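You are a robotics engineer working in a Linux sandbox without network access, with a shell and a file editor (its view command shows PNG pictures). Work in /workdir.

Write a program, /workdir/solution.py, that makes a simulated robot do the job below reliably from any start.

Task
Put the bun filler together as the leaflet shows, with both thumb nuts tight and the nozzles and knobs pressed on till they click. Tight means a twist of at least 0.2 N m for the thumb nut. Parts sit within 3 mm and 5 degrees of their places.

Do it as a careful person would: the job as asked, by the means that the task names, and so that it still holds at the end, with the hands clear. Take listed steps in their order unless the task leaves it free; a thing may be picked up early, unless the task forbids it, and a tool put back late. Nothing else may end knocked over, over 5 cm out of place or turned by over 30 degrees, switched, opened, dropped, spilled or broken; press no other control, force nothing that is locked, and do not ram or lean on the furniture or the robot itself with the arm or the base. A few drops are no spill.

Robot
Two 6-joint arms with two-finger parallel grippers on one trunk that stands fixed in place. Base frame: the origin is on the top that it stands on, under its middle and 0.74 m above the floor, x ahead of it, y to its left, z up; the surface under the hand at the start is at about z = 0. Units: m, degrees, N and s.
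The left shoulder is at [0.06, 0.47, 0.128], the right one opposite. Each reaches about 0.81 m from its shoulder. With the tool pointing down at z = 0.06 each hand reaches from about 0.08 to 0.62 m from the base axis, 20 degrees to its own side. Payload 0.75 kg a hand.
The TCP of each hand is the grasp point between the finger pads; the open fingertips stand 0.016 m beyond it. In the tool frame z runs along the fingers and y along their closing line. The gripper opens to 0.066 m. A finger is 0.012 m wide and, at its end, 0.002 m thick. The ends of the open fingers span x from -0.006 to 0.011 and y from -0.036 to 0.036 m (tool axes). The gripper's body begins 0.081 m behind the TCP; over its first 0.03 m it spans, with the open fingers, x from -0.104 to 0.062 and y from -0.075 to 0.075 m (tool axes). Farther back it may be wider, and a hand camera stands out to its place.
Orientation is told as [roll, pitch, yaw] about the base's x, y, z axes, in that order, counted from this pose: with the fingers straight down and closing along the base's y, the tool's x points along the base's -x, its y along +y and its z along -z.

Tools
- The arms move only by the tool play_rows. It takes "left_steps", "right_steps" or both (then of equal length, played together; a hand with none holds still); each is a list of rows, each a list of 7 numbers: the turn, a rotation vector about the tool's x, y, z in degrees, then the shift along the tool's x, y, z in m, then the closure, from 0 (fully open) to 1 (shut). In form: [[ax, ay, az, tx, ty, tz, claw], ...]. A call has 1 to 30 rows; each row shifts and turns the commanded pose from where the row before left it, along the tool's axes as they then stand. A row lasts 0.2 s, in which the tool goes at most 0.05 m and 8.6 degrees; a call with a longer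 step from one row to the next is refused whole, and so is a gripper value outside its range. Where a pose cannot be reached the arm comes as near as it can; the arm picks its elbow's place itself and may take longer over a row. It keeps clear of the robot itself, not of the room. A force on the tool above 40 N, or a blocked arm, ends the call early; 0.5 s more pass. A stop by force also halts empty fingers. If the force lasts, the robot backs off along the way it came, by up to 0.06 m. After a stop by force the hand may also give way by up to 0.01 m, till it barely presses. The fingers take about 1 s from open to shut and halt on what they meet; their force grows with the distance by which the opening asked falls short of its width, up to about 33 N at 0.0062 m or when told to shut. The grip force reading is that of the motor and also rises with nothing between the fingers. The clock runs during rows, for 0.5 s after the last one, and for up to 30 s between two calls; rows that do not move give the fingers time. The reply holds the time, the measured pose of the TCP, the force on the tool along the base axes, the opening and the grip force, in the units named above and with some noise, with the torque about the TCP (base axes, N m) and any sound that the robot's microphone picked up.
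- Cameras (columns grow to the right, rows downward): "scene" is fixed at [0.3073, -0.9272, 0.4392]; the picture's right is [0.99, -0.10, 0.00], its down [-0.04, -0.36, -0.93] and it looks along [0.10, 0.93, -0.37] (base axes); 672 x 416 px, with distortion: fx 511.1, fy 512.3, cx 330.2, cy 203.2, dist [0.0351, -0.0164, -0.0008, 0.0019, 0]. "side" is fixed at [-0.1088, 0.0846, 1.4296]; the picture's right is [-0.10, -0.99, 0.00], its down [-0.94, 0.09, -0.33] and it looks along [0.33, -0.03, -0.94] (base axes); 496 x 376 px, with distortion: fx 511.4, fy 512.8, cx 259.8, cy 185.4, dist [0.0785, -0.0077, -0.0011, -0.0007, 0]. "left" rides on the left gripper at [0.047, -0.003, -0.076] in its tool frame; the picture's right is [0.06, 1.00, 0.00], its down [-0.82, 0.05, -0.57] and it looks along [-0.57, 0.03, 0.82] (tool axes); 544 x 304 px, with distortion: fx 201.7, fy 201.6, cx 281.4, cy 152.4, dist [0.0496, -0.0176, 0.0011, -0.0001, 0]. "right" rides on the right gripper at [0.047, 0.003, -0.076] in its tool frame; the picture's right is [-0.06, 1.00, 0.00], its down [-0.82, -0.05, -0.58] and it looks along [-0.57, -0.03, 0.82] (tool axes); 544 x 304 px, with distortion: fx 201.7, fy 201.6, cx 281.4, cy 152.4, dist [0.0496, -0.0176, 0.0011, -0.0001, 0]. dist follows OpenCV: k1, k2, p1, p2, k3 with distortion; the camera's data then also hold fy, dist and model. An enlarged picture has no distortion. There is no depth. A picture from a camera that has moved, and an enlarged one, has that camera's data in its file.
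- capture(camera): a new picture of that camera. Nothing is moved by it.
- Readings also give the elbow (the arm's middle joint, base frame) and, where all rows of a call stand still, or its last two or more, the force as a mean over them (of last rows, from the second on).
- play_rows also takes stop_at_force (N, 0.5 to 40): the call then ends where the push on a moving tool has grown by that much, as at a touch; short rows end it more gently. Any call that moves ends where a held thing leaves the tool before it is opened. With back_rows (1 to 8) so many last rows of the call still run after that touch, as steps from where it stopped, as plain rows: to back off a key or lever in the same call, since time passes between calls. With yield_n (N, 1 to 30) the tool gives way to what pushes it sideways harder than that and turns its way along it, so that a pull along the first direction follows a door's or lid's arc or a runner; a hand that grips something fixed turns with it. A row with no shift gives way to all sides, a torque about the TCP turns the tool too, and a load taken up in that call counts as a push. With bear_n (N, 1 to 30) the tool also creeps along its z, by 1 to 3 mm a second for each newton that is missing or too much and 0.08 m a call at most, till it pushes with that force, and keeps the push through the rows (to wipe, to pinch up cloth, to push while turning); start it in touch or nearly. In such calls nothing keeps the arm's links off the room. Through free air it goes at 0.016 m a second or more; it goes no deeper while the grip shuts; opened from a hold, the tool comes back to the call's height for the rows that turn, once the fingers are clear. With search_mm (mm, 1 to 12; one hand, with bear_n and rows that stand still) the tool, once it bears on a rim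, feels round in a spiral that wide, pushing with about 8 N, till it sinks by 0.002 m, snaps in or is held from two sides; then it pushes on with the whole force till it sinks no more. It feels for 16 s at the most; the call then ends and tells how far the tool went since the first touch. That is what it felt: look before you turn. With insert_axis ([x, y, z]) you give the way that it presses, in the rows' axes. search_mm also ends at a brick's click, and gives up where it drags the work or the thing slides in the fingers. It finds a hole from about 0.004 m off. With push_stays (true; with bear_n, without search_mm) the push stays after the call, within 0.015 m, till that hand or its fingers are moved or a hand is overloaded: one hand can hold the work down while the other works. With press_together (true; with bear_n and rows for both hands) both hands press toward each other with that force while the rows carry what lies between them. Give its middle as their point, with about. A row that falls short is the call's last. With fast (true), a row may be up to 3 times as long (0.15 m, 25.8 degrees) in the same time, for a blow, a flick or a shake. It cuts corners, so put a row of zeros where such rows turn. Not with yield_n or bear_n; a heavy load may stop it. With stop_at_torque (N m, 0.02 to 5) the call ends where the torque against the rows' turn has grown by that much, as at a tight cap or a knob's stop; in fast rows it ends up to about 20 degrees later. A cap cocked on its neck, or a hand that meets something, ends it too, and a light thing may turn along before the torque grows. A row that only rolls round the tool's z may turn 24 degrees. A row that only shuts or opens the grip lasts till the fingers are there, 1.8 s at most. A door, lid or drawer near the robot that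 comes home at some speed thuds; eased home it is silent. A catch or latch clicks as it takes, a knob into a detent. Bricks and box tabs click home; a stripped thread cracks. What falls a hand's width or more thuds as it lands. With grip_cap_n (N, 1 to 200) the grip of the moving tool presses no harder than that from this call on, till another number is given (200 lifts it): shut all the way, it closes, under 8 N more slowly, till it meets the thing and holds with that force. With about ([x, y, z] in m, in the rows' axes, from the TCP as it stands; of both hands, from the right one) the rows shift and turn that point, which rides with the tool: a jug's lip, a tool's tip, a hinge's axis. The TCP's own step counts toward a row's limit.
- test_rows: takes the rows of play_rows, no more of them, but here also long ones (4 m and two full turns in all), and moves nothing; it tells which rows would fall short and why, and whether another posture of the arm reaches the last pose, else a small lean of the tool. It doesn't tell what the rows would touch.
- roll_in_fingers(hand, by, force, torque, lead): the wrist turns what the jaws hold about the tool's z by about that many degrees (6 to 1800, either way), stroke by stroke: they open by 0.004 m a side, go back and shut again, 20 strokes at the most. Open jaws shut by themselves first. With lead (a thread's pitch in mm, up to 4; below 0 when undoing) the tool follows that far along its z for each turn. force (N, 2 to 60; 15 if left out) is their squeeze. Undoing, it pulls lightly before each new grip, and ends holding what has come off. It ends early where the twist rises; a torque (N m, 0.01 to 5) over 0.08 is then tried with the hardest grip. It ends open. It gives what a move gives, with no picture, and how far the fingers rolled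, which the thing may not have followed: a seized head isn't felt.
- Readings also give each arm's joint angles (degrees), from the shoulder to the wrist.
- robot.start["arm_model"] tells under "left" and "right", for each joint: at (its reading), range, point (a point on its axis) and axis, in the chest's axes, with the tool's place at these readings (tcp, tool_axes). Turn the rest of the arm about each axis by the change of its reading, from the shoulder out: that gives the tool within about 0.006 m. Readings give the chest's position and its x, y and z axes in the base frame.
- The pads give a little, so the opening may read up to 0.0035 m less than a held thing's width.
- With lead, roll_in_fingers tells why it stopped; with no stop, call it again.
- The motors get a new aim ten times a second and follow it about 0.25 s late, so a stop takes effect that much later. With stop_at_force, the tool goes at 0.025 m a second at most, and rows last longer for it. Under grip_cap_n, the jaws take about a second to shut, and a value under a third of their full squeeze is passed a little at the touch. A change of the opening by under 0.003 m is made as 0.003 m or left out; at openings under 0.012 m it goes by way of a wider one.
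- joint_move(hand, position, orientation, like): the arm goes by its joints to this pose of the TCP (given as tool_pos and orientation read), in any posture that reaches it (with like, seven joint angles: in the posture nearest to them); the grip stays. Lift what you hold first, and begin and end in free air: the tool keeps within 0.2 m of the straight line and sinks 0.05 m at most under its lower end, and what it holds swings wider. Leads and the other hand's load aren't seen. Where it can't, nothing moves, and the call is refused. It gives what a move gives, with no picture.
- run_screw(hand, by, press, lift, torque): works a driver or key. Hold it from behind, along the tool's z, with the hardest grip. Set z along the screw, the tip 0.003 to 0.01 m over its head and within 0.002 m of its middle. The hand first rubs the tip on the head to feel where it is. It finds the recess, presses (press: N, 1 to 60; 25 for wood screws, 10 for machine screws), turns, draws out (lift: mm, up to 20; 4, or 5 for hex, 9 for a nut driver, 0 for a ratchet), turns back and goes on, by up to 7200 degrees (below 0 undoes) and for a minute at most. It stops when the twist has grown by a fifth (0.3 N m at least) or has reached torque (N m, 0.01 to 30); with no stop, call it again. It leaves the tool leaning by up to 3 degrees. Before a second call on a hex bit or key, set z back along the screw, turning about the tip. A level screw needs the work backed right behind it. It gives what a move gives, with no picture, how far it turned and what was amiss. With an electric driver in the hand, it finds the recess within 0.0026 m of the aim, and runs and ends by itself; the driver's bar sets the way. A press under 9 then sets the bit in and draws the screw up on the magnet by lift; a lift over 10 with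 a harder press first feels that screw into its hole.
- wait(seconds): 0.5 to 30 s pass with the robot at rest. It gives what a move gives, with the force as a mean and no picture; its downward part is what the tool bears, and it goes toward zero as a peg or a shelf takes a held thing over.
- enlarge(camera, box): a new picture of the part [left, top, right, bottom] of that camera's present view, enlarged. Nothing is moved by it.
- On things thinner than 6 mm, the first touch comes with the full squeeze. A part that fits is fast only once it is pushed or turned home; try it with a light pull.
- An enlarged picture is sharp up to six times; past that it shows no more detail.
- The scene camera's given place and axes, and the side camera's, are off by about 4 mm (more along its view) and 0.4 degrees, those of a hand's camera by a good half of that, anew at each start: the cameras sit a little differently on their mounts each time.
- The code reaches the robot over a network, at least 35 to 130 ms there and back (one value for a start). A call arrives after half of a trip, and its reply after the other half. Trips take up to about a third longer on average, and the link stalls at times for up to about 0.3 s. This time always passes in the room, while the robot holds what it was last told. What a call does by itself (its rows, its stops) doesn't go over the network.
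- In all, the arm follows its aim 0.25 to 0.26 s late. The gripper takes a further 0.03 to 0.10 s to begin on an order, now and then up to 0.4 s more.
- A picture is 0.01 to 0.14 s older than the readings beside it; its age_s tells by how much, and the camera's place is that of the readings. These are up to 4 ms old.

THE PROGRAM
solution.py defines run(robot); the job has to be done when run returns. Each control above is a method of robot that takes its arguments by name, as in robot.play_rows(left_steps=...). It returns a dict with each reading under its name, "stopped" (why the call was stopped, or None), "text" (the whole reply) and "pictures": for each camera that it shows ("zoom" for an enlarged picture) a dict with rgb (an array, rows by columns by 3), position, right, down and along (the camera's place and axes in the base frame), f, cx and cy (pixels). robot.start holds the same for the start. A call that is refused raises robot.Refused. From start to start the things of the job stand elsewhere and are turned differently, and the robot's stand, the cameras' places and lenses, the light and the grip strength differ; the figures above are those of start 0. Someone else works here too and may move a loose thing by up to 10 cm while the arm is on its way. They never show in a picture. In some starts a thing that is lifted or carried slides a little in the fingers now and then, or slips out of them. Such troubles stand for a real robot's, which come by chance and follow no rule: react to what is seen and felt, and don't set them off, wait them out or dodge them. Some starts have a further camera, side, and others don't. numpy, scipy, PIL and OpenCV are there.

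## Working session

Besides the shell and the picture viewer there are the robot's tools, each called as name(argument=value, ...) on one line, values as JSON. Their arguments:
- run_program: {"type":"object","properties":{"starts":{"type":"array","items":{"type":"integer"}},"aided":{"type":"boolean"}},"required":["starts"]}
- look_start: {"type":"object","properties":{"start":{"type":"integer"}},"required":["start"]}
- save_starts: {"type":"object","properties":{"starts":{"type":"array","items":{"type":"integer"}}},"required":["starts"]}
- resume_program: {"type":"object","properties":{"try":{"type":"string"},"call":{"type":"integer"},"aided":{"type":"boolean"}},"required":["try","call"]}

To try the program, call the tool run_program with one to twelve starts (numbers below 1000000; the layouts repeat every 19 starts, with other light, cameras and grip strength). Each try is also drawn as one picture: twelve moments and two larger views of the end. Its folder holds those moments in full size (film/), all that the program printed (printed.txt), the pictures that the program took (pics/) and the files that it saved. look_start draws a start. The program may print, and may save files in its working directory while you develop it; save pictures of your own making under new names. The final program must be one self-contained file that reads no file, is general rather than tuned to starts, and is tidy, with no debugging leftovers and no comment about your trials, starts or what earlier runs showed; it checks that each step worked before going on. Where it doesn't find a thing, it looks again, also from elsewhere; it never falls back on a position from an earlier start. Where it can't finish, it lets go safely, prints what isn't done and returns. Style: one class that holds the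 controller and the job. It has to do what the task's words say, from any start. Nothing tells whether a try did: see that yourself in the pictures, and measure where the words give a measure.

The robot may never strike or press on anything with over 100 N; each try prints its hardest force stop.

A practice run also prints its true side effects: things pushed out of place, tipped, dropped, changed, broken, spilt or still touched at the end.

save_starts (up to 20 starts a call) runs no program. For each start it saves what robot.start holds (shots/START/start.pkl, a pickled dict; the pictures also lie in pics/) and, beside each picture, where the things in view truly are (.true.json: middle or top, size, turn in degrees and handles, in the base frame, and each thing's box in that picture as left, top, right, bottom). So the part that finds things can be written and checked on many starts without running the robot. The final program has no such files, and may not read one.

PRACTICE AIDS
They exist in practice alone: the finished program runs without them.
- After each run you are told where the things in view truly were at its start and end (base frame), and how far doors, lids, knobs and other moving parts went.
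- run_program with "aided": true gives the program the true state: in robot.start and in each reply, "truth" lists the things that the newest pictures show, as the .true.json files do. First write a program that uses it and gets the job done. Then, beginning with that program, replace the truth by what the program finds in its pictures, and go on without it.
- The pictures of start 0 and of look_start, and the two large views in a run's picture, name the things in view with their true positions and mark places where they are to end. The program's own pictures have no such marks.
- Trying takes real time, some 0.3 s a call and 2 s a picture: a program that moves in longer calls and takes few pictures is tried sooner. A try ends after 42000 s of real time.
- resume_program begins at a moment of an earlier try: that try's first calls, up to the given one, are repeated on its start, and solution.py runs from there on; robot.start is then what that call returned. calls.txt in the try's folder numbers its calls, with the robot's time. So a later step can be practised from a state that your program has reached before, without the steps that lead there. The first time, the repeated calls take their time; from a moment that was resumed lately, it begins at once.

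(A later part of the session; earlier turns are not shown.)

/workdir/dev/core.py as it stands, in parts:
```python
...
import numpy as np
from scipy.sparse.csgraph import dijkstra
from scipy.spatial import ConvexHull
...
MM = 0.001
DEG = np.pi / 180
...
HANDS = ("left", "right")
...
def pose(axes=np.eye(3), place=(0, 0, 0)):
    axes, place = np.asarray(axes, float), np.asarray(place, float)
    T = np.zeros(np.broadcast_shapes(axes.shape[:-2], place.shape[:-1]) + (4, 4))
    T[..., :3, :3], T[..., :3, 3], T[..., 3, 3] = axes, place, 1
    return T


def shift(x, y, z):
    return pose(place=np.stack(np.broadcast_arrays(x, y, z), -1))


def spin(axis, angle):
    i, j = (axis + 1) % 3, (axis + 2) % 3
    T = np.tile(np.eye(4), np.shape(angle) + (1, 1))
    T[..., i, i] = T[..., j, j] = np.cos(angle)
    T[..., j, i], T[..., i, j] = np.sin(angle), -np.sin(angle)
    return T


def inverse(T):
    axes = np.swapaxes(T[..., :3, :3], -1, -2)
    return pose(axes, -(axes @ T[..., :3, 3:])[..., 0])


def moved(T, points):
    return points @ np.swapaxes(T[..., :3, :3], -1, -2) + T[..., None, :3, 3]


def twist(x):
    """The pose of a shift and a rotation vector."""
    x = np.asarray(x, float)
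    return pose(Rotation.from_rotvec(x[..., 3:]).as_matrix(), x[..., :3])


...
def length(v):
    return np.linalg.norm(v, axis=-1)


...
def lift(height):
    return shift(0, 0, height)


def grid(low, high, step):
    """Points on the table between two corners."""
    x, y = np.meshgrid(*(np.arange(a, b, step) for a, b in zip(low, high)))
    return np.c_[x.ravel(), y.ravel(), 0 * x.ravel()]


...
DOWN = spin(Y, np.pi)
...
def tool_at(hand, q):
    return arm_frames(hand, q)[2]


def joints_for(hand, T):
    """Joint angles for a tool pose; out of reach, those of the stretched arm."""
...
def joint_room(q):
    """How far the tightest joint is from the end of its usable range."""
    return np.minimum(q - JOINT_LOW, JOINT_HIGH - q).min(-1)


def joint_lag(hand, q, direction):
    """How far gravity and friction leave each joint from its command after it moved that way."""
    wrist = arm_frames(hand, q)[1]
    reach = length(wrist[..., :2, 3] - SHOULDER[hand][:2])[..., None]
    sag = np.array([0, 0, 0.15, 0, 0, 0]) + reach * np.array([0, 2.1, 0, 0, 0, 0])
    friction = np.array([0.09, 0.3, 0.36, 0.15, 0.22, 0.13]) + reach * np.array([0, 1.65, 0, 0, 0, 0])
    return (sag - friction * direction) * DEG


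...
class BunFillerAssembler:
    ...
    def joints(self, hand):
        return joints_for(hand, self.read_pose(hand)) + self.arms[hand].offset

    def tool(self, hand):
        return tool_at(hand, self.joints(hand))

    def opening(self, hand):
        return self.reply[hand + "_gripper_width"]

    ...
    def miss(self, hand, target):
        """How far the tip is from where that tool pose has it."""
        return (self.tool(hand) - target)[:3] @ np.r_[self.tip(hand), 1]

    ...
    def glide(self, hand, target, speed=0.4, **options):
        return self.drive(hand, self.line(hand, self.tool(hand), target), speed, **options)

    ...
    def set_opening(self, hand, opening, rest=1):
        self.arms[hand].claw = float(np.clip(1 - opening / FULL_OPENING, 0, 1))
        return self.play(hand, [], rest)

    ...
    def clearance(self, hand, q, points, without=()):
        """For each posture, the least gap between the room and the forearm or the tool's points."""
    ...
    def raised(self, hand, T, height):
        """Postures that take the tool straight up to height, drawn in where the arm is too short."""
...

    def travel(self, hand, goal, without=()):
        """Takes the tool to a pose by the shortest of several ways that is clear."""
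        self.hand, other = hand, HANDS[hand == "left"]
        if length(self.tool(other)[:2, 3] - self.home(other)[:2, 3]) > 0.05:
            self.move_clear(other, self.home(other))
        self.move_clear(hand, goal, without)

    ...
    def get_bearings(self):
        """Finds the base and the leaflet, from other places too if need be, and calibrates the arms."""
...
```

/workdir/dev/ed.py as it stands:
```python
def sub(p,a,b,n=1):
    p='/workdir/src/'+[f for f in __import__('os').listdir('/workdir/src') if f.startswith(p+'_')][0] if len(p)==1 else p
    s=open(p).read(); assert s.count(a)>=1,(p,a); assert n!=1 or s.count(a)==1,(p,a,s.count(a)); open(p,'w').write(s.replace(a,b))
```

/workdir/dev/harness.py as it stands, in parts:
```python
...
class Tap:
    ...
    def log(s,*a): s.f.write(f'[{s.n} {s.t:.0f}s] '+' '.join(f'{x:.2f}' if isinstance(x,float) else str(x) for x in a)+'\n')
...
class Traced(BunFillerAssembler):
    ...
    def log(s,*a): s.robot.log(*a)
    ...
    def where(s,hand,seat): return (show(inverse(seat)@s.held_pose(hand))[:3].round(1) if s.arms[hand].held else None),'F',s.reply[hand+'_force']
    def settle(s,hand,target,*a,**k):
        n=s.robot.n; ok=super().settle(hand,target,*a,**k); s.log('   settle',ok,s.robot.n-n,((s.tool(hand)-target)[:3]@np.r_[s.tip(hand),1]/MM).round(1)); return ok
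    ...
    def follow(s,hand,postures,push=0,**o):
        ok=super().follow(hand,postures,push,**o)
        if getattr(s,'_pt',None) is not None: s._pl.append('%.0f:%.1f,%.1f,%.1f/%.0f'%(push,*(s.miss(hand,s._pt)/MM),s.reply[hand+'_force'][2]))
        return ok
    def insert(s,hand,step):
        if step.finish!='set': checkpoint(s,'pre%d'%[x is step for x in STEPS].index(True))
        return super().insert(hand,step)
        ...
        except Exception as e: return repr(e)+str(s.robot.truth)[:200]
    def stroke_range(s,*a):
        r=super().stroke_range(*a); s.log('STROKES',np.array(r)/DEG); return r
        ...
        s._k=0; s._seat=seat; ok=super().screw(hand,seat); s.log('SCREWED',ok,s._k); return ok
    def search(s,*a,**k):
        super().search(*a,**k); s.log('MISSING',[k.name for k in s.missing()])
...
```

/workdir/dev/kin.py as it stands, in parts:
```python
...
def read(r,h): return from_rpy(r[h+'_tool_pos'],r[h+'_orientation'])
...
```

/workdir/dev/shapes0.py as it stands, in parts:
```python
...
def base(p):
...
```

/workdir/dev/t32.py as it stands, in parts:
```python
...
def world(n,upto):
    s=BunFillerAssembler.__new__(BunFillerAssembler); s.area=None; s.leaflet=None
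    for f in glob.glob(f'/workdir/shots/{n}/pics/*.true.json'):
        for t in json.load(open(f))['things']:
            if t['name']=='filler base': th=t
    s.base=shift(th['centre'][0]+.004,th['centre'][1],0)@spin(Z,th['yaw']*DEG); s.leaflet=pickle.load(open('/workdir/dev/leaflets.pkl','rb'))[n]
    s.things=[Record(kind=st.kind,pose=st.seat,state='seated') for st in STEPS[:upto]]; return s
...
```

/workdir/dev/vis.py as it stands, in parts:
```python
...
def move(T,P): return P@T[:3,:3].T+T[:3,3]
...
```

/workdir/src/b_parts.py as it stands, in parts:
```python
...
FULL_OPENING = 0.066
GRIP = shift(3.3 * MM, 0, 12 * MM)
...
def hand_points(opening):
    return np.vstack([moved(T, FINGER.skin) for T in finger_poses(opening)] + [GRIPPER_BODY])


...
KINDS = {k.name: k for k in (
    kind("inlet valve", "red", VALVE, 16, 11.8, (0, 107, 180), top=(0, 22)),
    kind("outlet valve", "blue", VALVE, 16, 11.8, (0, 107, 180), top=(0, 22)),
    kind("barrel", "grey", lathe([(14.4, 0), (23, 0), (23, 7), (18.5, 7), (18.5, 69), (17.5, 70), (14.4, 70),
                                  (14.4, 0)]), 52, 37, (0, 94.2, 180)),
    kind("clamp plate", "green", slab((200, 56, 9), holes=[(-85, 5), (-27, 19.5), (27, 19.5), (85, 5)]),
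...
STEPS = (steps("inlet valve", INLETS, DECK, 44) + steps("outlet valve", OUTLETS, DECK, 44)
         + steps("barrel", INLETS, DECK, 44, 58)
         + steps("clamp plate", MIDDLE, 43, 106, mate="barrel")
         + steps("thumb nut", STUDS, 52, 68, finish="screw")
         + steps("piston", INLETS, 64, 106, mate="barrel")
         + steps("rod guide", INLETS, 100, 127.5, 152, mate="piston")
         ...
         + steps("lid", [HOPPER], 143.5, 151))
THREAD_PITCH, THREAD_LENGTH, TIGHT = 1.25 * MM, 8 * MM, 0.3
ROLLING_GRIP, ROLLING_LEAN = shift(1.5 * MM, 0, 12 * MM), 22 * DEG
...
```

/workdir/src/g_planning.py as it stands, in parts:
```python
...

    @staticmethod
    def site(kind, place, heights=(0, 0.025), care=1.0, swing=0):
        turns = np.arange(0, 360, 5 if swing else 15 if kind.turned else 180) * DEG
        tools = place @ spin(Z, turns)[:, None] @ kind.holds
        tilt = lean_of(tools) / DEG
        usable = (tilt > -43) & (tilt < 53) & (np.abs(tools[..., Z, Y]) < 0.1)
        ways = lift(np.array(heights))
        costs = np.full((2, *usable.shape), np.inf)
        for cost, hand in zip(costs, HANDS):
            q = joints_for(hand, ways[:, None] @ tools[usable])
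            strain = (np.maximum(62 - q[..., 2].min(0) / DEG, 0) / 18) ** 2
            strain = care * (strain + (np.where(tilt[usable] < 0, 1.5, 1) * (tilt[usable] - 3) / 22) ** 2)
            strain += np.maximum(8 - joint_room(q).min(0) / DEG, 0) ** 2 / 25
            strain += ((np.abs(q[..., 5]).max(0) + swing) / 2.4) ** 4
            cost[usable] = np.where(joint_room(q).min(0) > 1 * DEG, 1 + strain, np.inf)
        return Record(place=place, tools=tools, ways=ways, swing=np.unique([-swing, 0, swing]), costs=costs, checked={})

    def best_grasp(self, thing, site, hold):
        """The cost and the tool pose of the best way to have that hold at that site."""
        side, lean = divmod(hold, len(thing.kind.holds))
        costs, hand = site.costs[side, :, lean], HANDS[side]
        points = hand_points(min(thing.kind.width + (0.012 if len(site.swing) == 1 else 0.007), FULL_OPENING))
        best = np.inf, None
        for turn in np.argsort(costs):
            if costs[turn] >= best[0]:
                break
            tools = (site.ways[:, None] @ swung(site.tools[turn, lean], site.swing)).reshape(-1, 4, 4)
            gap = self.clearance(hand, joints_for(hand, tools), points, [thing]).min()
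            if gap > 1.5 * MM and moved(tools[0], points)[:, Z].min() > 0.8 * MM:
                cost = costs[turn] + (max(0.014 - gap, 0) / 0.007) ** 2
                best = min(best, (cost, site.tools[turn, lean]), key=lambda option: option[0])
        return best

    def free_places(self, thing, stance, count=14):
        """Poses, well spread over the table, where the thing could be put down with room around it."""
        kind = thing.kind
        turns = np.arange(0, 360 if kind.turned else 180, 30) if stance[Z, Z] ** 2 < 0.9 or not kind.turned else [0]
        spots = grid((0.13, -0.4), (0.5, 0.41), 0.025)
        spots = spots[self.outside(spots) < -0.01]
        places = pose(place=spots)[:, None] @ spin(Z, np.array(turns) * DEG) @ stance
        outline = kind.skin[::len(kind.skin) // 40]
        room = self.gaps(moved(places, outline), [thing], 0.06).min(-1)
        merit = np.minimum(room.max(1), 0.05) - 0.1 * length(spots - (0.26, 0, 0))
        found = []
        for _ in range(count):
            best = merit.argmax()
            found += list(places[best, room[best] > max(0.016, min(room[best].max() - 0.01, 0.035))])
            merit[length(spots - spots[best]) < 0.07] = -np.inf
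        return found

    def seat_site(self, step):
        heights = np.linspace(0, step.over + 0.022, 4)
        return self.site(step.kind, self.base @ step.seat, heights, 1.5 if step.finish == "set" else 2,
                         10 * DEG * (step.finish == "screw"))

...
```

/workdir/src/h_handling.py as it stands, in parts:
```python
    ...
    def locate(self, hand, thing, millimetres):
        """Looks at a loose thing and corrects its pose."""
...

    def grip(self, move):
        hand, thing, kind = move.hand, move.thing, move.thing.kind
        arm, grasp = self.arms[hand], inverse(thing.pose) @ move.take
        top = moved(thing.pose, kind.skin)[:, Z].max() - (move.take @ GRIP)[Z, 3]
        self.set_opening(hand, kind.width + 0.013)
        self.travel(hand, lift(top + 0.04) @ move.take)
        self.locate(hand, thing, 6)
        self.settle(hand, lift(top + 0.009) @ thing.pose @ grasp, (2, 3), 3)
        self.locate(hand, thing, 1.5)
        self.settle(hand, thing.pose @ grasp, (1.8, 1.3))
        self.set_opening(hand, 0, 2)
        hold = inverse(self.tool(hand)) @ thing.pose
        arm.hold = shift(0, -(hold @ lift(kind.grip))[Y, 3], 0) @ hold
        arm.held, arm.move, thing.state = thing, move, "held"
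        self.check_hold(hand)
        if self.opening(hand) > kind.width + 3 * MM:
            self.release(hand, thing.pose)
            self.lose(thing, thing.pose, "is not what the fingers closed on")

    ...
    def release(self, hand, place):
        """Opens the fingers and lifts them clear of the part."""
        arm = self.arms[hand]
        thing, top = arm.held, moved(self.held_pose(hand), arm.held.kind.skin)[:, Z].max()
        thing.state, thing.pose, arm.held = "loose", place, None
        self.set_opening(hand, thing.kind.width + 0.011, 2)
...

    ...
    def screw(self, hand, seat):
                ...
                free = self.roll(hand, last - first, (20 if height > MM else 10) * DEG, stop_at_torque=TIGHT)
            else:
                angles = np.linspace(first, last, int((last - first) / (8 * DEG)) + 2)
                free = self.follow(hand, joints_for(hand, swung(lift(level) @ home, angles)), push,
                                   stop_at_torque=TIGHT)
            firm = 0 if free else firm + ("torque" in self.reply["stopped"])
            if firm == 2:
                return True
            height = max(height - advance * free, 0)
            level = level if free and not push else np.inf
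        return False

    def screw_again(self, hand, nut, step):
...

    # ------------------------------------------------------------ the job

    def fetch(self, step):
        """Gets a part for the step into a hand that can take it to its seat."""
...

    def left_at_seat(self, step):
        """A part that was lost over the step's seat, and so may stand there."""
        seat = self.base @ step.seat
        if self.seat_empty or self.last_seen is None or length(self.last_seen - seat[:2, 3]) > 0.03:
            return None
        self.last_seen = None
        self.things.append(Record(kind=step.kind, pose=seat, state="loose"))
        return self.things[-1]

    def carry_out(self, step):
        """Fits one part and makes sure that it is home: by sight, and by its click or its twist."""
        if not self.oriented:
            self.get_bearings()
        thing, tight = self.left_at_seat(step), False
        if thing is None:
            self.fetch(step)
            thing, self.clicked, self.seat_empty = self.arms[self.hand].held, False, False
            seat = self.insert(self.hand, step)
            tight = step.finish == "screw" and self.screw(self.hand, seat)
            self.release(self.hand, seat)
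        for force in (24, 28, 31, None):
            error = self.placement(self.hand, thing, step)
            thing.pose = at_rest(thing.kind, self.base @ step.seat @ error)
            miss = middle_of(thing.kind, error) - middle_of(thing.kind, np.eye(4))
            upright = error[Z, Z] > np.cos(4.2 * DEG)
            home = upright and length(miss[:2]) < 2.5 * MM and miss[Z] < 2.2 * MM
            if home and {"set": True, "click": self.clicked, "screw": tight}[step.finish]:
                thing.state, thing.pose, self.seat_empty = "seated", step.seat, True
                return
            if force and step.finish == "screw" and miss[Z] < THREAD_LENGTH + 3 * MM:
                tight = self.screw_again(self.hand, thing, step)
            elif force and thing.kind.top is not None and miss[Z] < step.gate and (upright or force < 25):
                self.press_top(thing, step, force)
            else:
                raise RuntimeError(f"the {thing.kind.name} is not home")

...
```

View /workdir/runs/034_start12/film.png

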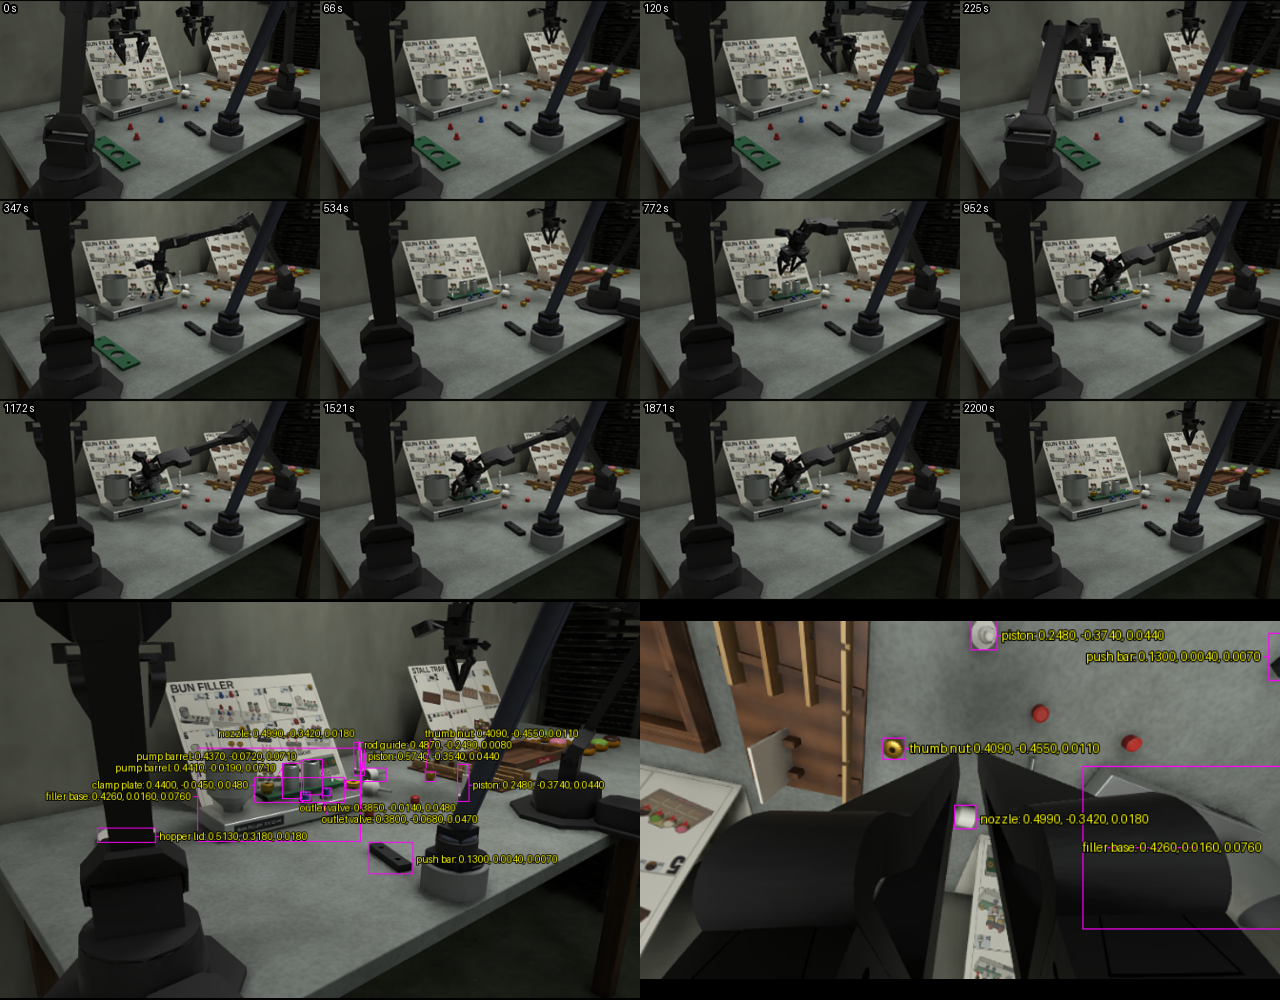

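```bash
cd /workdir && cat > /tmp/e.py <<'E'
from ed import sub
import re
def cut(f,a,b,new):
    p='/workdir/src/'+f; s=open(p).read(); i=s.index(a); j=len(s) if b is None else s.index(b,i); open(p,'w').write(s[:i]+new+s[j:])
cut('b_parts.py','THREAD_PITCH, THREAD',None,'''THREAD_PITCH, THREAD_LENGTH, TIGHT = 1.25 * MM, 8 * MM, 0.27
NUT_OPENING = KINDS["thumb nut"].width + 7 * MM
CATCH_HEIGHT, ATTEMPTS = 3 * MM, 7
''')
cut('g_planning.py','    @staticmethod\n    def site','    def free_places','''    @staticmethod
    def site(kind, place, heights=(0, 0.025), care=1.0):
        turns = np.arange(0, 360, 15 if kind.turned else 180) * DEG
        tools = place @ spin(Z, turns)[:, None] @ kind.holds
        tilt = np.arctan2(-tools[..., Z, X], -tools[..., Z, Z]) / DEG
        usable = (tilt > -43) & (tilt < 53) & (np.abs(tools[..., Z, Y]) < 0.1)
        ways = lift(np.array(heights))
        costs = np.full((2, *usable.shape), np.inf)
        for cost, hand in zip(costs, HANDS):
            q = joints_for(hand, ways[:, None] @ tools[usable])
            strain = care * (stretch(q).max(0) + (np.where(tilt[usable] < 0, 1.5, 1) * (tilt[usable] - 3) / 22) ** 2)
            strain += np.maximum(8 - joint_room(q).min(0) / DEG, 0) ** 2 / 25 + (np.abs(q[..., 5]).max(0) / 2.4) ** 4
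            cost[usable] = np.where(joint_room(q).min(0) > 1 * DEG, 1 + strain, np.inf)
        return Record(place=place, tools=tools, ways=ways, costs=costs, checked={})

    def best_grasp(self, thing, site, hold):
        """The cost and the tool pose of the best way to have that hold at that site."""
        side, lean = divmod(hold, len(thing.kind.holds))
        costs, hand = site.costs[side, :, lean], HANDS[side]
        points = hand_points(min(thing.kind.width + 0.012, FULL_OPENING))
        best = np.inf, None
        for turn in np.argsort(costs):
            if costs[turn] >= best[0]:
                break
            tools = site.ways @ site.tools[turn, lean]
            gap = self.clearance(hand, joints_for(hand, tools), points, [thing]).min()
            if gap > 1.5 * MM and moved(tools[0], points)[:, Z].min() > 0.8 * MM:
                cost = costs[turn] + (max(0.014 - gap, 0) / 0.007) ** 2
                best = min(best, (cost, site.tools[turn, lean]), key=lambda option: option[0])
        return best

    def rolling_grasp(self, nut, seat):
        """The hand, the tool pose and the stroke with which a mere roll of the wrist turns a nut best."""
        tilts = grid((-18, -18), (19, 19), 3) * DEG
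        tools = seat @ lift(nut.kind.grip) @ twist(np.c_[0 * tilts, tilts]) @ DOWN @ lift(-GRIP[Z, 3])
        options = []
        for hand in HANDS:
            q, above = joints_for(hand, lift(np.array([[0], [0.04]])) @ tools) * (1, 1, 1, 1, 1, 0)
            strain = 2 * stretch(q) + (length(tilts) / (11 * DEG)) ** 2
            options += [(strain[i], hand, q[i]) for i in np.flatnonzero(joint_room([q, above]).min(0) > 1 * DEG)]
        rolls, points, best = np.arange(-160, 161, 4) * DEG, hand_points(NUT_OPENING), (np.inf, None, None, None)
        for strain, hand, q in sorted(options, key=lambda option: option[0]):
            if strain + 1 > best[0]:
                break
            postures = q + np.outer(rolls, np.eye(6)[5])
            free = np.abs(tool_at(hand, postures)[:, Z, Y]) < np.sin(8 * DEG)
            free[free] = self.clearance(hand, postures[free], points, [nut]) > 3 * MM
            room = distance_transform_edt(np.r_[False, free, False])[1:-1].clip(max=16) - 1
            middle = np.argmax(room - 0.1 * np.abs(rolls))
            if room[middle] > 2 and strain + 15 / room[middle] < best[0]:
                best = strain + 15 / room[middle], hand, tool_at(hand, postures[middle]), 8 * DEG * room[middle]
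        if best[1] is None:
            raise RuntimeError("there is no room to turn the thumb nut")
        return best[1:]

''')
sub('g','''self.site(step.kind, self.base @ step.seat, heights, 1.5 if step.finish == "set" else 2,
                         17 * DEG * (step.finish == "screw"))''','''self.site(step.kind, self.base @ step.seat, heights, 2 if step.finish == "click" else 1.5)''')
sub('a','from scipy.sparse','from scipy.ndimage import distance_transform_edt\nfrom scipy.sparse')
sub('a','''def joint_lag(''','''def stretch(q):
    """A cost for a nearly straight elbow, with which the tool is hard to place."""
    return (np.maximum(62 - q[..., 2] / DEG, 0) / 18) ** 2


def joint_lag(''')
cut('h_handling.py','    def grip(self, move):','        self.set_opening(hand, 0, 2)','''    def reach_for(self, hand, thing, tool, opening):
        """Brings the open fingers round a part, looking at it twice on the way; gives the tool pose."""
        grasp = inverse(thing.pose) @ tool
        top = moved(thing.pose, thing.kind.skin)[:, Z].max() - (tool @ GRIP)[Z, 3]
        self.set_opening(hand, opening)
        self.travel(hand, self.above(hand, tool, top + 0.04))
        self.locate(hand, thing, 6)
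        self.settle(hand, lift(top + 0.009) @ thing.pose @ grasp, (2, 3), 3)
        self.locate(hand, thing, 1.5)
        self.settle(hand, thing.pose @ grasp, (1.8, 1.3))
        return thing.pose @ grasp

    def grip(self, move):
        hand, thing, kind, arm = move.hand, move.thing, move.thing.kind, self.arms[move.hand]
        self.reach_for(hand, thing, move.take, kind.width + 0.013)
''')
sub('d','''    def travel(''','''    def above(self, hand, T, height):
        return tool_at(hand, self.raised(hand, T, T[Z, 3] + height)[-1])

    def travel(''')
cut('h_handling.py','    def stroke_range','    # ------------------------------------------------------------ the job','''    def tighten(self, nut, step):
        """Runs a nut down its stud, stroke by stroke.  True once it has twice withstood a firm twist."""
        seat = self.base @ step.seat
        hand, home, stroke = self.rolling_grasp(nut, seat)
        arm, height = self.arms[hand], max(nut.pose[Z, 3] - seat[Z, 3], 0)
        nut.pose = lift(height) @ seat
        home = self.reach_for(hand, nut, home @ shift(-1.5 * MM, 0, 0), NUT_OPENING)
        home = lift(height + seat[Z, 3] - nut.pose[Z, 3]) @ home @ spin(Z, -stroke / 2)
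        advance, firm, placed_well = stroke / (2 * np.pi) * THREAD_PITCH, 0, False
        for count in range(int((1.3 * height + 2 * MM) / advance)):
            if placed_well:
                self.roll(hand, -stroke)
            else:
                self.settle(hand, home, (1.2, 1.5), 4)
            self.set_opening(hand, 0)
            if abs(self.opening(hand) - nut.kind.width) > 5 * MM:
                raise RuntimeError("the fingers miss the thumb nut")
            starting, before = height > 0.7 * THREAD_LENGTH and count * stroke < 90 * DEG, self.joints(hand)
            if starting:
                self.follow(hand, [before], push=2)
            pace = 6 if firm else 20 if height > count * advance + MM else 12
            free = self.roll(hand, stroke, pace * DEG, stop_at_torque=TIGHT)
            firm = 0 if free else firm + 1 if self.joints(hand)[5] - before[5] < 20 * DEG else 1
            self.set_opening(hand, NUT_OPENING)
            placed_well = free and not starting and length(self.miss(hand, home @ spin(Z, stroke))) < 3 * MM
            if firm == 3:
                break
        self.glide(hand, home @ spin(Z, stroke / 2))
        self.glide(hand, self.above(hand, self.tool(hand), 0.035))
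        return firm == 3

''')
sub('h','arm, height = self.arms[hand], max(','height = max(')
sub('h','True once it has twice withstood a firm twist.','True once it has withstood three firm twists.')
cut('h_handling.py','    def left_at_seat','        for force in (24, 28','''    def left_at_seat(self, step):
        """A nut that sits on the step's stud, or a part that was lost over the seat and so may stand there."""
        seat = self.base @ step.seat
        for thing in self.things:
            if thing.state == "loose" and thing.kind is step.kind and step.finish == "screw":
                if length((thing.pose - seat)[:3, 3]) < THREAD_LENGTH + 3 * MM:
                    return thing
        if self.seat_empty or self.last_seen is None or length(self.last_seen - seat[:2, 3]) > 0.03:
            return None
        self.last_seen = None
        self.things.append(Record(kind=step.kind, pose=seat, state="loose"))
        return self.things[-1]

    def carry_out(self, step):
        """Fits one part and makes sure that it is home: by sight, and by its click or its twist."""
        if not self.oriented:
            self.get_bearings()
        thing, tight = self.left_at_seat(step), False
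        if thing is None:
            self.fetch(step)
            thing, self.clicked, self.seat_empty = self.arms[self.hand].held, False, False
            self.release(self.hand, self.insert(self.hand, step))
''')
sub('h','tight = self.screw_again(self.hand, thing, step)','tight = self.tighten(thing, step)')
H='/workdir/dev/harness.py'
cut('../dev/harness.py','    def stroke_range','    def search(s','''    def rolling_grasp(s,*a):
        t=time.process_time(); h,T,st=r=super().rolling_grasp(*a); s._home=T
        s.log('STROKES',h+'%.0f'%(st/DEG),'tilt%.0f,%.0f/e%.0f'%(T[2,0]/DEG,T[2,1]/DEG,joints_for(h,T)[2]/DEG),'%.0fs'%(time.process_time()-t)); return r
    def roll(s,hand,*a,**o):
        q=s.joints(hand); ok=super().roll(hand,*a,**o)
        if 'stop_at_torque' in o:
            s._k+=1
            if s._k%4==1 or not ok: s.log('   turn',s._k,'%.0f'%((s.joints(hand)-q)[5]/DEG),(((s.tool(hand)-s._home)@lift(.012))[:3,3]/MM).round(1),'F',s.reply[hand+'_force'],'T',float(s.tool(hand)[:3,2]@s.reply[hand+'_torque']),s.opening(hand)/MM)
        return ok
    def tighten(s,*a):
        s._k=0; ok=super().tighten(*a); s.log('SCREWED',ok,s._k); return ok
''')
E
PYTHONPATH=dev python /tmp/e.py && bash src/build.sh && cd dev && cat > t37.py <<'E'
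from t32 import *
for n in range(19):
    out=[]
    for i in (7,8):
        s=world(n,i); step=STEPS[i]; th=Record(kind=step.kind); t=time.process_time()
        h,T,st=s.rolling_grasp(th,s.base@step.seat); out.append(h[0]+' %.0f'%(st/DEG)+' tilt %.0f,%.0f e%.0f j6 %.0f'%(T[2,0]/DEG,T[2,1]/DEG,*joints_for(h,T)[[2,5]]/DEG)+' %.0fs'%(time.process_time()-t))
        site=s.seat_site(step); c,h=min((s.best_grasp(th,site,h)[0],h) for h in np.flatnonzero(np.isfinite(site.costs.min(1).ravel()))); out.append(f'put {c:.1f} {HANDS[h//72][0]} {(h%72)*5-175}')
    print(n,' | '.join(out))
E
python t37.py
```

```text
Traceback (most recent call last):
  File "/tmp/e.py", line 65, in <module>
    sub('g','''self.site(step.kind, self.base @ step.seat, heights, 1.5 if step.finish == "set" else 2,
    ~~~^^^^^^^^^^^^^^^^^^^^^^^^^^^^^^^^^^^^^^^^^^^^^^^^^^^^^^^^^^^^^^^^^^^^^^^^^^^^^^^^^^^^^^^^^^^^^^^^
  File "/workdir/dev/ed.py", line 3, in sub
    s=open(p).read(); assert s.count(a)>=1,(p,a); assert n!=1 or s.count(a)==1,(p,a,s.count(a)); open(p,'w').write(s.replace(a,b))
                             ^^^^^^^^^^^^^
AssertionError: ('/workdir/src/g_planning.py', 'self.site(step.kind, self.base @ step.seat, heights, 1.5 if step.finish == "set" else 2,\n                         17 * DEG * (step.finish == "screw"))')
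python3.13: can't open file '/workdir/t37.py': [Errno 2] No such file or directory
```

```bash
cd /workdir; ls; wc -l src/*; cat /tmp/e.py
```

```text
__pycache__
dev
lg
mont.py
pics
runs
shots
sm
solution.py
src
start0
v
  329 src/a_geometry.py
  110 src/b_parts.py
    2 src/build.sh
  241 src/c_vision.py
  240 src/d_motion.py
  151 src/e_looking.py
   97 src/f_searching.py
  119 src/g_planning.py
  421 src/h_handling.py
 1710 total
from ed import sub
import re
def cut(f,a,b,new):
    p='/workdir/src/'+f; s=open(p).read(); i=s.index(a); j=len(s) if b is None else s.index(b,i); open(p,'w').write(s[:i]+new+s[j:])
cut('b_parts.py','THREAD_PITCH, THREAD',None,'''THREAD_PITCH, THREAD_LENGTH, TIGHT = 1.25 * MM, 8 * MM, 0.27
NUT_OPENING = KINDS["thumb nut"].width + 7 * MM
CATCH_HEIGHT, ATTEMPTS = 3 * MM, 7
''')
cut('g_planning.py','    @staticmethod\n    def site','    def free_places','''    @staticmethod
    def site(kind, place, heights=(0, 0.025), care=1.0):
        turns = np.arange(0, 360, 15 if kind.turned else 180) * DEG
        tools = place @ spin(Z, turns)[:, None] @ kind.holds
        tilt = np.arctan2(-tools[..., Z, X], -tools[..., Z, Z]) / DEG
        usable = (tilt > -43) & (tilt < 53) & (np.abs(tools[..., Z, Y]) < 0.1)
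        ways = lift(np.array(heights))
        costs = np.full((2, *usable.shape), np.inf)
        for cost, hand in zip(costs, HANDS):
            q = joints_for(hand, ways[:, None] @ tools[usable])
            strain = care * (stretch(q).max(0) + (np.where(tilt[usable] < 0, 1.5, 1) * (tilt[usable] - 3) / 22) ** 2)
            strain += np.maximum(8 - joint_room(q).min(0) / DEG, 0) ** 2 / 25 + (np.abs(q[..., 5]).max(0) / 2.4) ** 4
            cost[usable] = np.where(joint_room(q).min(0) > 1 * DEG, 1 + strain, np.inf)
        return Record(place=place, tools=tools, ways=ways, costs=costs, checked={})

    def best_grasp(self, thing, site, hold):
        """The cost and the tool pose of the best way to have that hold at that site."""
        side, lean = divmod(hold, len(thing.kind.holds))
        costs, hand = site.costs[side, :, lean], HANDS[side]
        points = hand_points(min(thing.kind.width + 0.012, FULL_OPENING))
        best = np.inf, None
        for turn in np.argsort(costs):
            if costs[turn] >= best[0]:
                break
            tools = site.ways @ site.tools[turn, lean]
            gap = self.clearance(hand, joints_for(hand, tools), points, [thing]).min()
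            if gap > 1.5 * MM and moved(tools[0], points)[:, Z].min() > 0.8 * MM:
                cost = costs[turn] + (max(0.014 - gap, 0) / 0.007) ** 2
                best = min(best, (cost, site.tools[turn, lean]), key=lambda option: option[0])
        return best

    def rolling_grasp(self, nut, seat):
        """The hand, the tool pose and the stroke with which a mere roll of the wrist turns a nut best."""
        tilts = grid((-18, -18), (19, 19), 3) * DEG
        tools = seat @ lift(nut.kind.grip) @ twist(np.c_[0 * tilts, tilts]) @ DOWN @ lift(-GRIP[Z, 3])
        options = []
        for hand in HANDS:
            q, above = joints_for(hand, lift(np.array([[0], [0.04]])) @ tools) * (1, 1, 1, 1, 1, 0)
            strain = 2 * stretch(q) + (length(tilts) / (11 * DEG)) ** 2
            options += [(strain[i], hand, q[i]) for i in np.flatnonzero(joint_room([q, above]).min(0) > 1 * DEG)]
        rolls, points, best = np.arange(-160, 161, 4) * DEG, hand_points(NUT_OPENING), (np.inf, None, None, None)
        for strain, hand, q in sorted(options, key=lambda option: option[0]):
            if strain + 1 > best[0]:
                break
            postures = q + np.outer(rolls, np.eye(6)[5])
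            free = np.abs(tool_at(hand, postures)[:, Z, Y]) < np.sin(8 * DEG)
            free[free] = self.clearance(hand, postures[free], points, [nut]) > 3 * MM
            room = distance_transform_edt(np.r_[False, free, False])[1:-1].clip(max=16) - 1
            middle = np.argmax(room - 0.1 * np.abs(rolls))
            if room[middle] > 2 and strain + 15 / room[middle] < best[0]:
                best = strain + 15 / room[middle], hand, tool_at(hand, postures[middle]), 8 * DEG * room[middle]
        if best[1] is None:
            raise RuntimeError("there is no room to turn the thumb nut")
        return best[1:]

''')
sub('g','''self.site(step.kind, self.base @ step.seat, heights, 1.5 if step.finish == "set" else 2,
                         17 * DEG * (step.finish == "screw"))''','''self.site(step.kind, self.base @ step.seat, heights, 2 if step.finish == "click" else 1.5)''')
sub('a','from scipy.sparse','from scipy.ndimage import distance_transform_edt\nfrom scipy.sparse')
sub('a','''def joint_lag(''','''def stretch(q):
    """A cost for a nearly straight elbow, with which the tool is hard to place."""
    return (np.maximum(62 - q[..., 2] / DEG, 0) / 18) ** 2


def joint_lag(''')
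cut('h_handling.py','    def grip(self, move):','        self.set_opening(hand, 0, 2)','''    def reach_for(self, hand, thing, tool, opening):
        """Brings the open fingers round a part, looking at it twice on the way; gives the tool pose."""
        grasp = inverse(thing.pose) @ tool
        top = moved(thing.pose, thing.kind.skin)[:, Z].max() - (tool @ GRIP)[Z, 3]
        self.set_opening(hand, opening)
        self.travel(hand, self.above(hand, tool, top + 0.04))
        self.locate(hand, thing, 6)
        self.settle(hand, lift(top + 0.009) @ thing.pose @ grasp, (2, 3), 3)
        self.locate(hand, thing, 1.5)
        self.settle(hand, thing.pose @ grasp, (1.8, 1.3))
        return thing.pose @ grasp

    def grip(self, move):
        hand, thing, kind, arm = move.hand, move.thing, move.thing.kind, self.arms[move.hand]
        self.reach_for(hand, thing, move.take, kind.width + 0.013)
''')
sub('d','''    def travel(''','''    def above(self, hand, T, height):
        return tool_at(hand, self.raised(hand, T, T[Z, 3] + height)[-1])

    def travel(''')
cut('h_handling.py','    def stroke_range','    # ------------------------------------------------------------ the job','''    def tighten(self, nut, step):
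        """Runs a nut down its stud, stroke by stroke.  True once it has twice withstood a firm twist."""
        seat = self.base @ step.seat
        hand, home, stroke = self.rolling_grasp(nut, seat)
        arm, height = self.arms[hand], max(nut.pose[Z, 3] - seat[Z, 3], 0)
        nut.pose = lift(height) @ seat
        home = self.reach_for(hand, nut, home @ shift(-1.5 * MM, 0, 0), NUT_OPENING)
        home = lift(height + seat[Z, 3] - nut.pose[Z, 3]) @ home @ spin(Z, -stroke / 2)
        advance, firm, placed_well = stroke / (2 * np.pi) * THREAD_PITCH, 0, False
        for count in range(int((1.3 * height + 2 * MM) / advance)):
            if placed_well:
                self.roll(hand, -stroke)
            else:
                self.settle(hand, home, (1.2, 1.5), 4)
            self.set_opening(hand, 0)
            if abs(self.opening(hand) - nut.kind.width) > 5 * MM:
                raise RuntimeError("the fingers miss the thumb nut")
            starting, before = height > 0.7 * THREAD_LENGTH and count * stroke < 90 * DEG, self.joints(hand)
            if starting:
                self.follow(hand, [before], push=2)
            pace = 6 if firm else 20 if height > count * advance + MM else 12
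            free = self.roll(hand, stroke, pace * DEG, stop_at_torque=TIGHT)
            firm = 0 if free else firm + 1 if self.joints(hand)[5] - before[5] < 20 * DEG else 1
            self.set_opening(hand, NUT_OPENING)
            placed_well = free and not starting and length(self.miss(hand, home @ spin(Z, stroke))) < 3 * MM
            if firm == 3:
                break
        self.glide(hand, home @ spin(Z, stroke / 2))
        self.glide(hand, self.above(hand, self.tool(hand), 0.035))
        return firm == 3

''')
sub('h','arm, height = self.arms[hand], max(','height = max(')
sub('h','True once it has twice withstood a firm twist.','True once it has withstood three firm twists.')
cut('h_handling.py','    def left_at_seat','        for force in (24, 28','''    def left_at_seat(self, step):
        """A nut that sits on the step's stud, or a part that was lost over the seat and so may stand there."""
        seat = self.base @ step.seat
        for thing in self.things:
            if thing.state == "loose" and thing.kind is step.kind and step.finish == "screw":
                if length((thing.pose - seat)[:3, 3]) < THREAD_LENGTH + 3 * MM:
                    return thing
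        if self.seat_empty or self.last_seen is None or length(self.last_seen - seat[:2, 3]) > 0.03:
            return None
        self.last_seen = None
        self.things.append(Record(kind=step.kind, pose=seat, state="loose"))
        return self.things[-1]

    def carry_out(self, step):
        """Fits one part and makes sure that it is home: by sight, and by its click or its twist."""
        if not self.oriented:
            self.get_bearings()
        thing, tight = self.left_at_seat(step), False
        if thing is None:
            self.fetch(step)
            thing, self.clicked, self.seat_empty = self.arms[self.hand].held, False, False
            self.release(self.hand, self.insert(self.hand, step))
''')
sub('h','tight = self.screw_again(self.hand, thing, step)','tight = self.tighten(thing, step)')
H='/workdir/dev/harness.py'
cut('../dev/harness.py','    def stroke_range','    def search(s','''    def rolling_grasp(s,*a):
        t=time.process_time(); h,T,st=r=super().rolling_grasp(*a); s._home=T
        s.log('STROKES',h+'%.0f'%(st/DEG),'tilt%.0f,%.0f/e%.0f'%(T[2,0]/DEG,T[2,1]/DEG,joints_for(h,T)[2]/DEG),'%.0fs'%(time.process_time()-t)); return r
    def roll(s,hand,*a,**o):
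        q=s.joints(hand); ok=super().roll(hand,*a,**o)
        if 'stop_at_torque' in o:
            s._k+=1
            if s._k%4==1 or not ok: s.log('   turn',s._k,'%.0f'%((s.joints(hand)-q)[5]/DEG),(((s.tool(hand)-s._home)@lift(.012))[:3,3]/MM).round(1),'F',s.reply[hand+'_force'],'T',float(s.tool(hand)[:3,2]@s.reply[hand+'_torque']),s.opening(hand)/MM)
        return ok
    def tighten(s,*a):
        s._k=0; ok=super().tighten(*a); s.log('SCREWED',ok,s._k); return ok
''')
```

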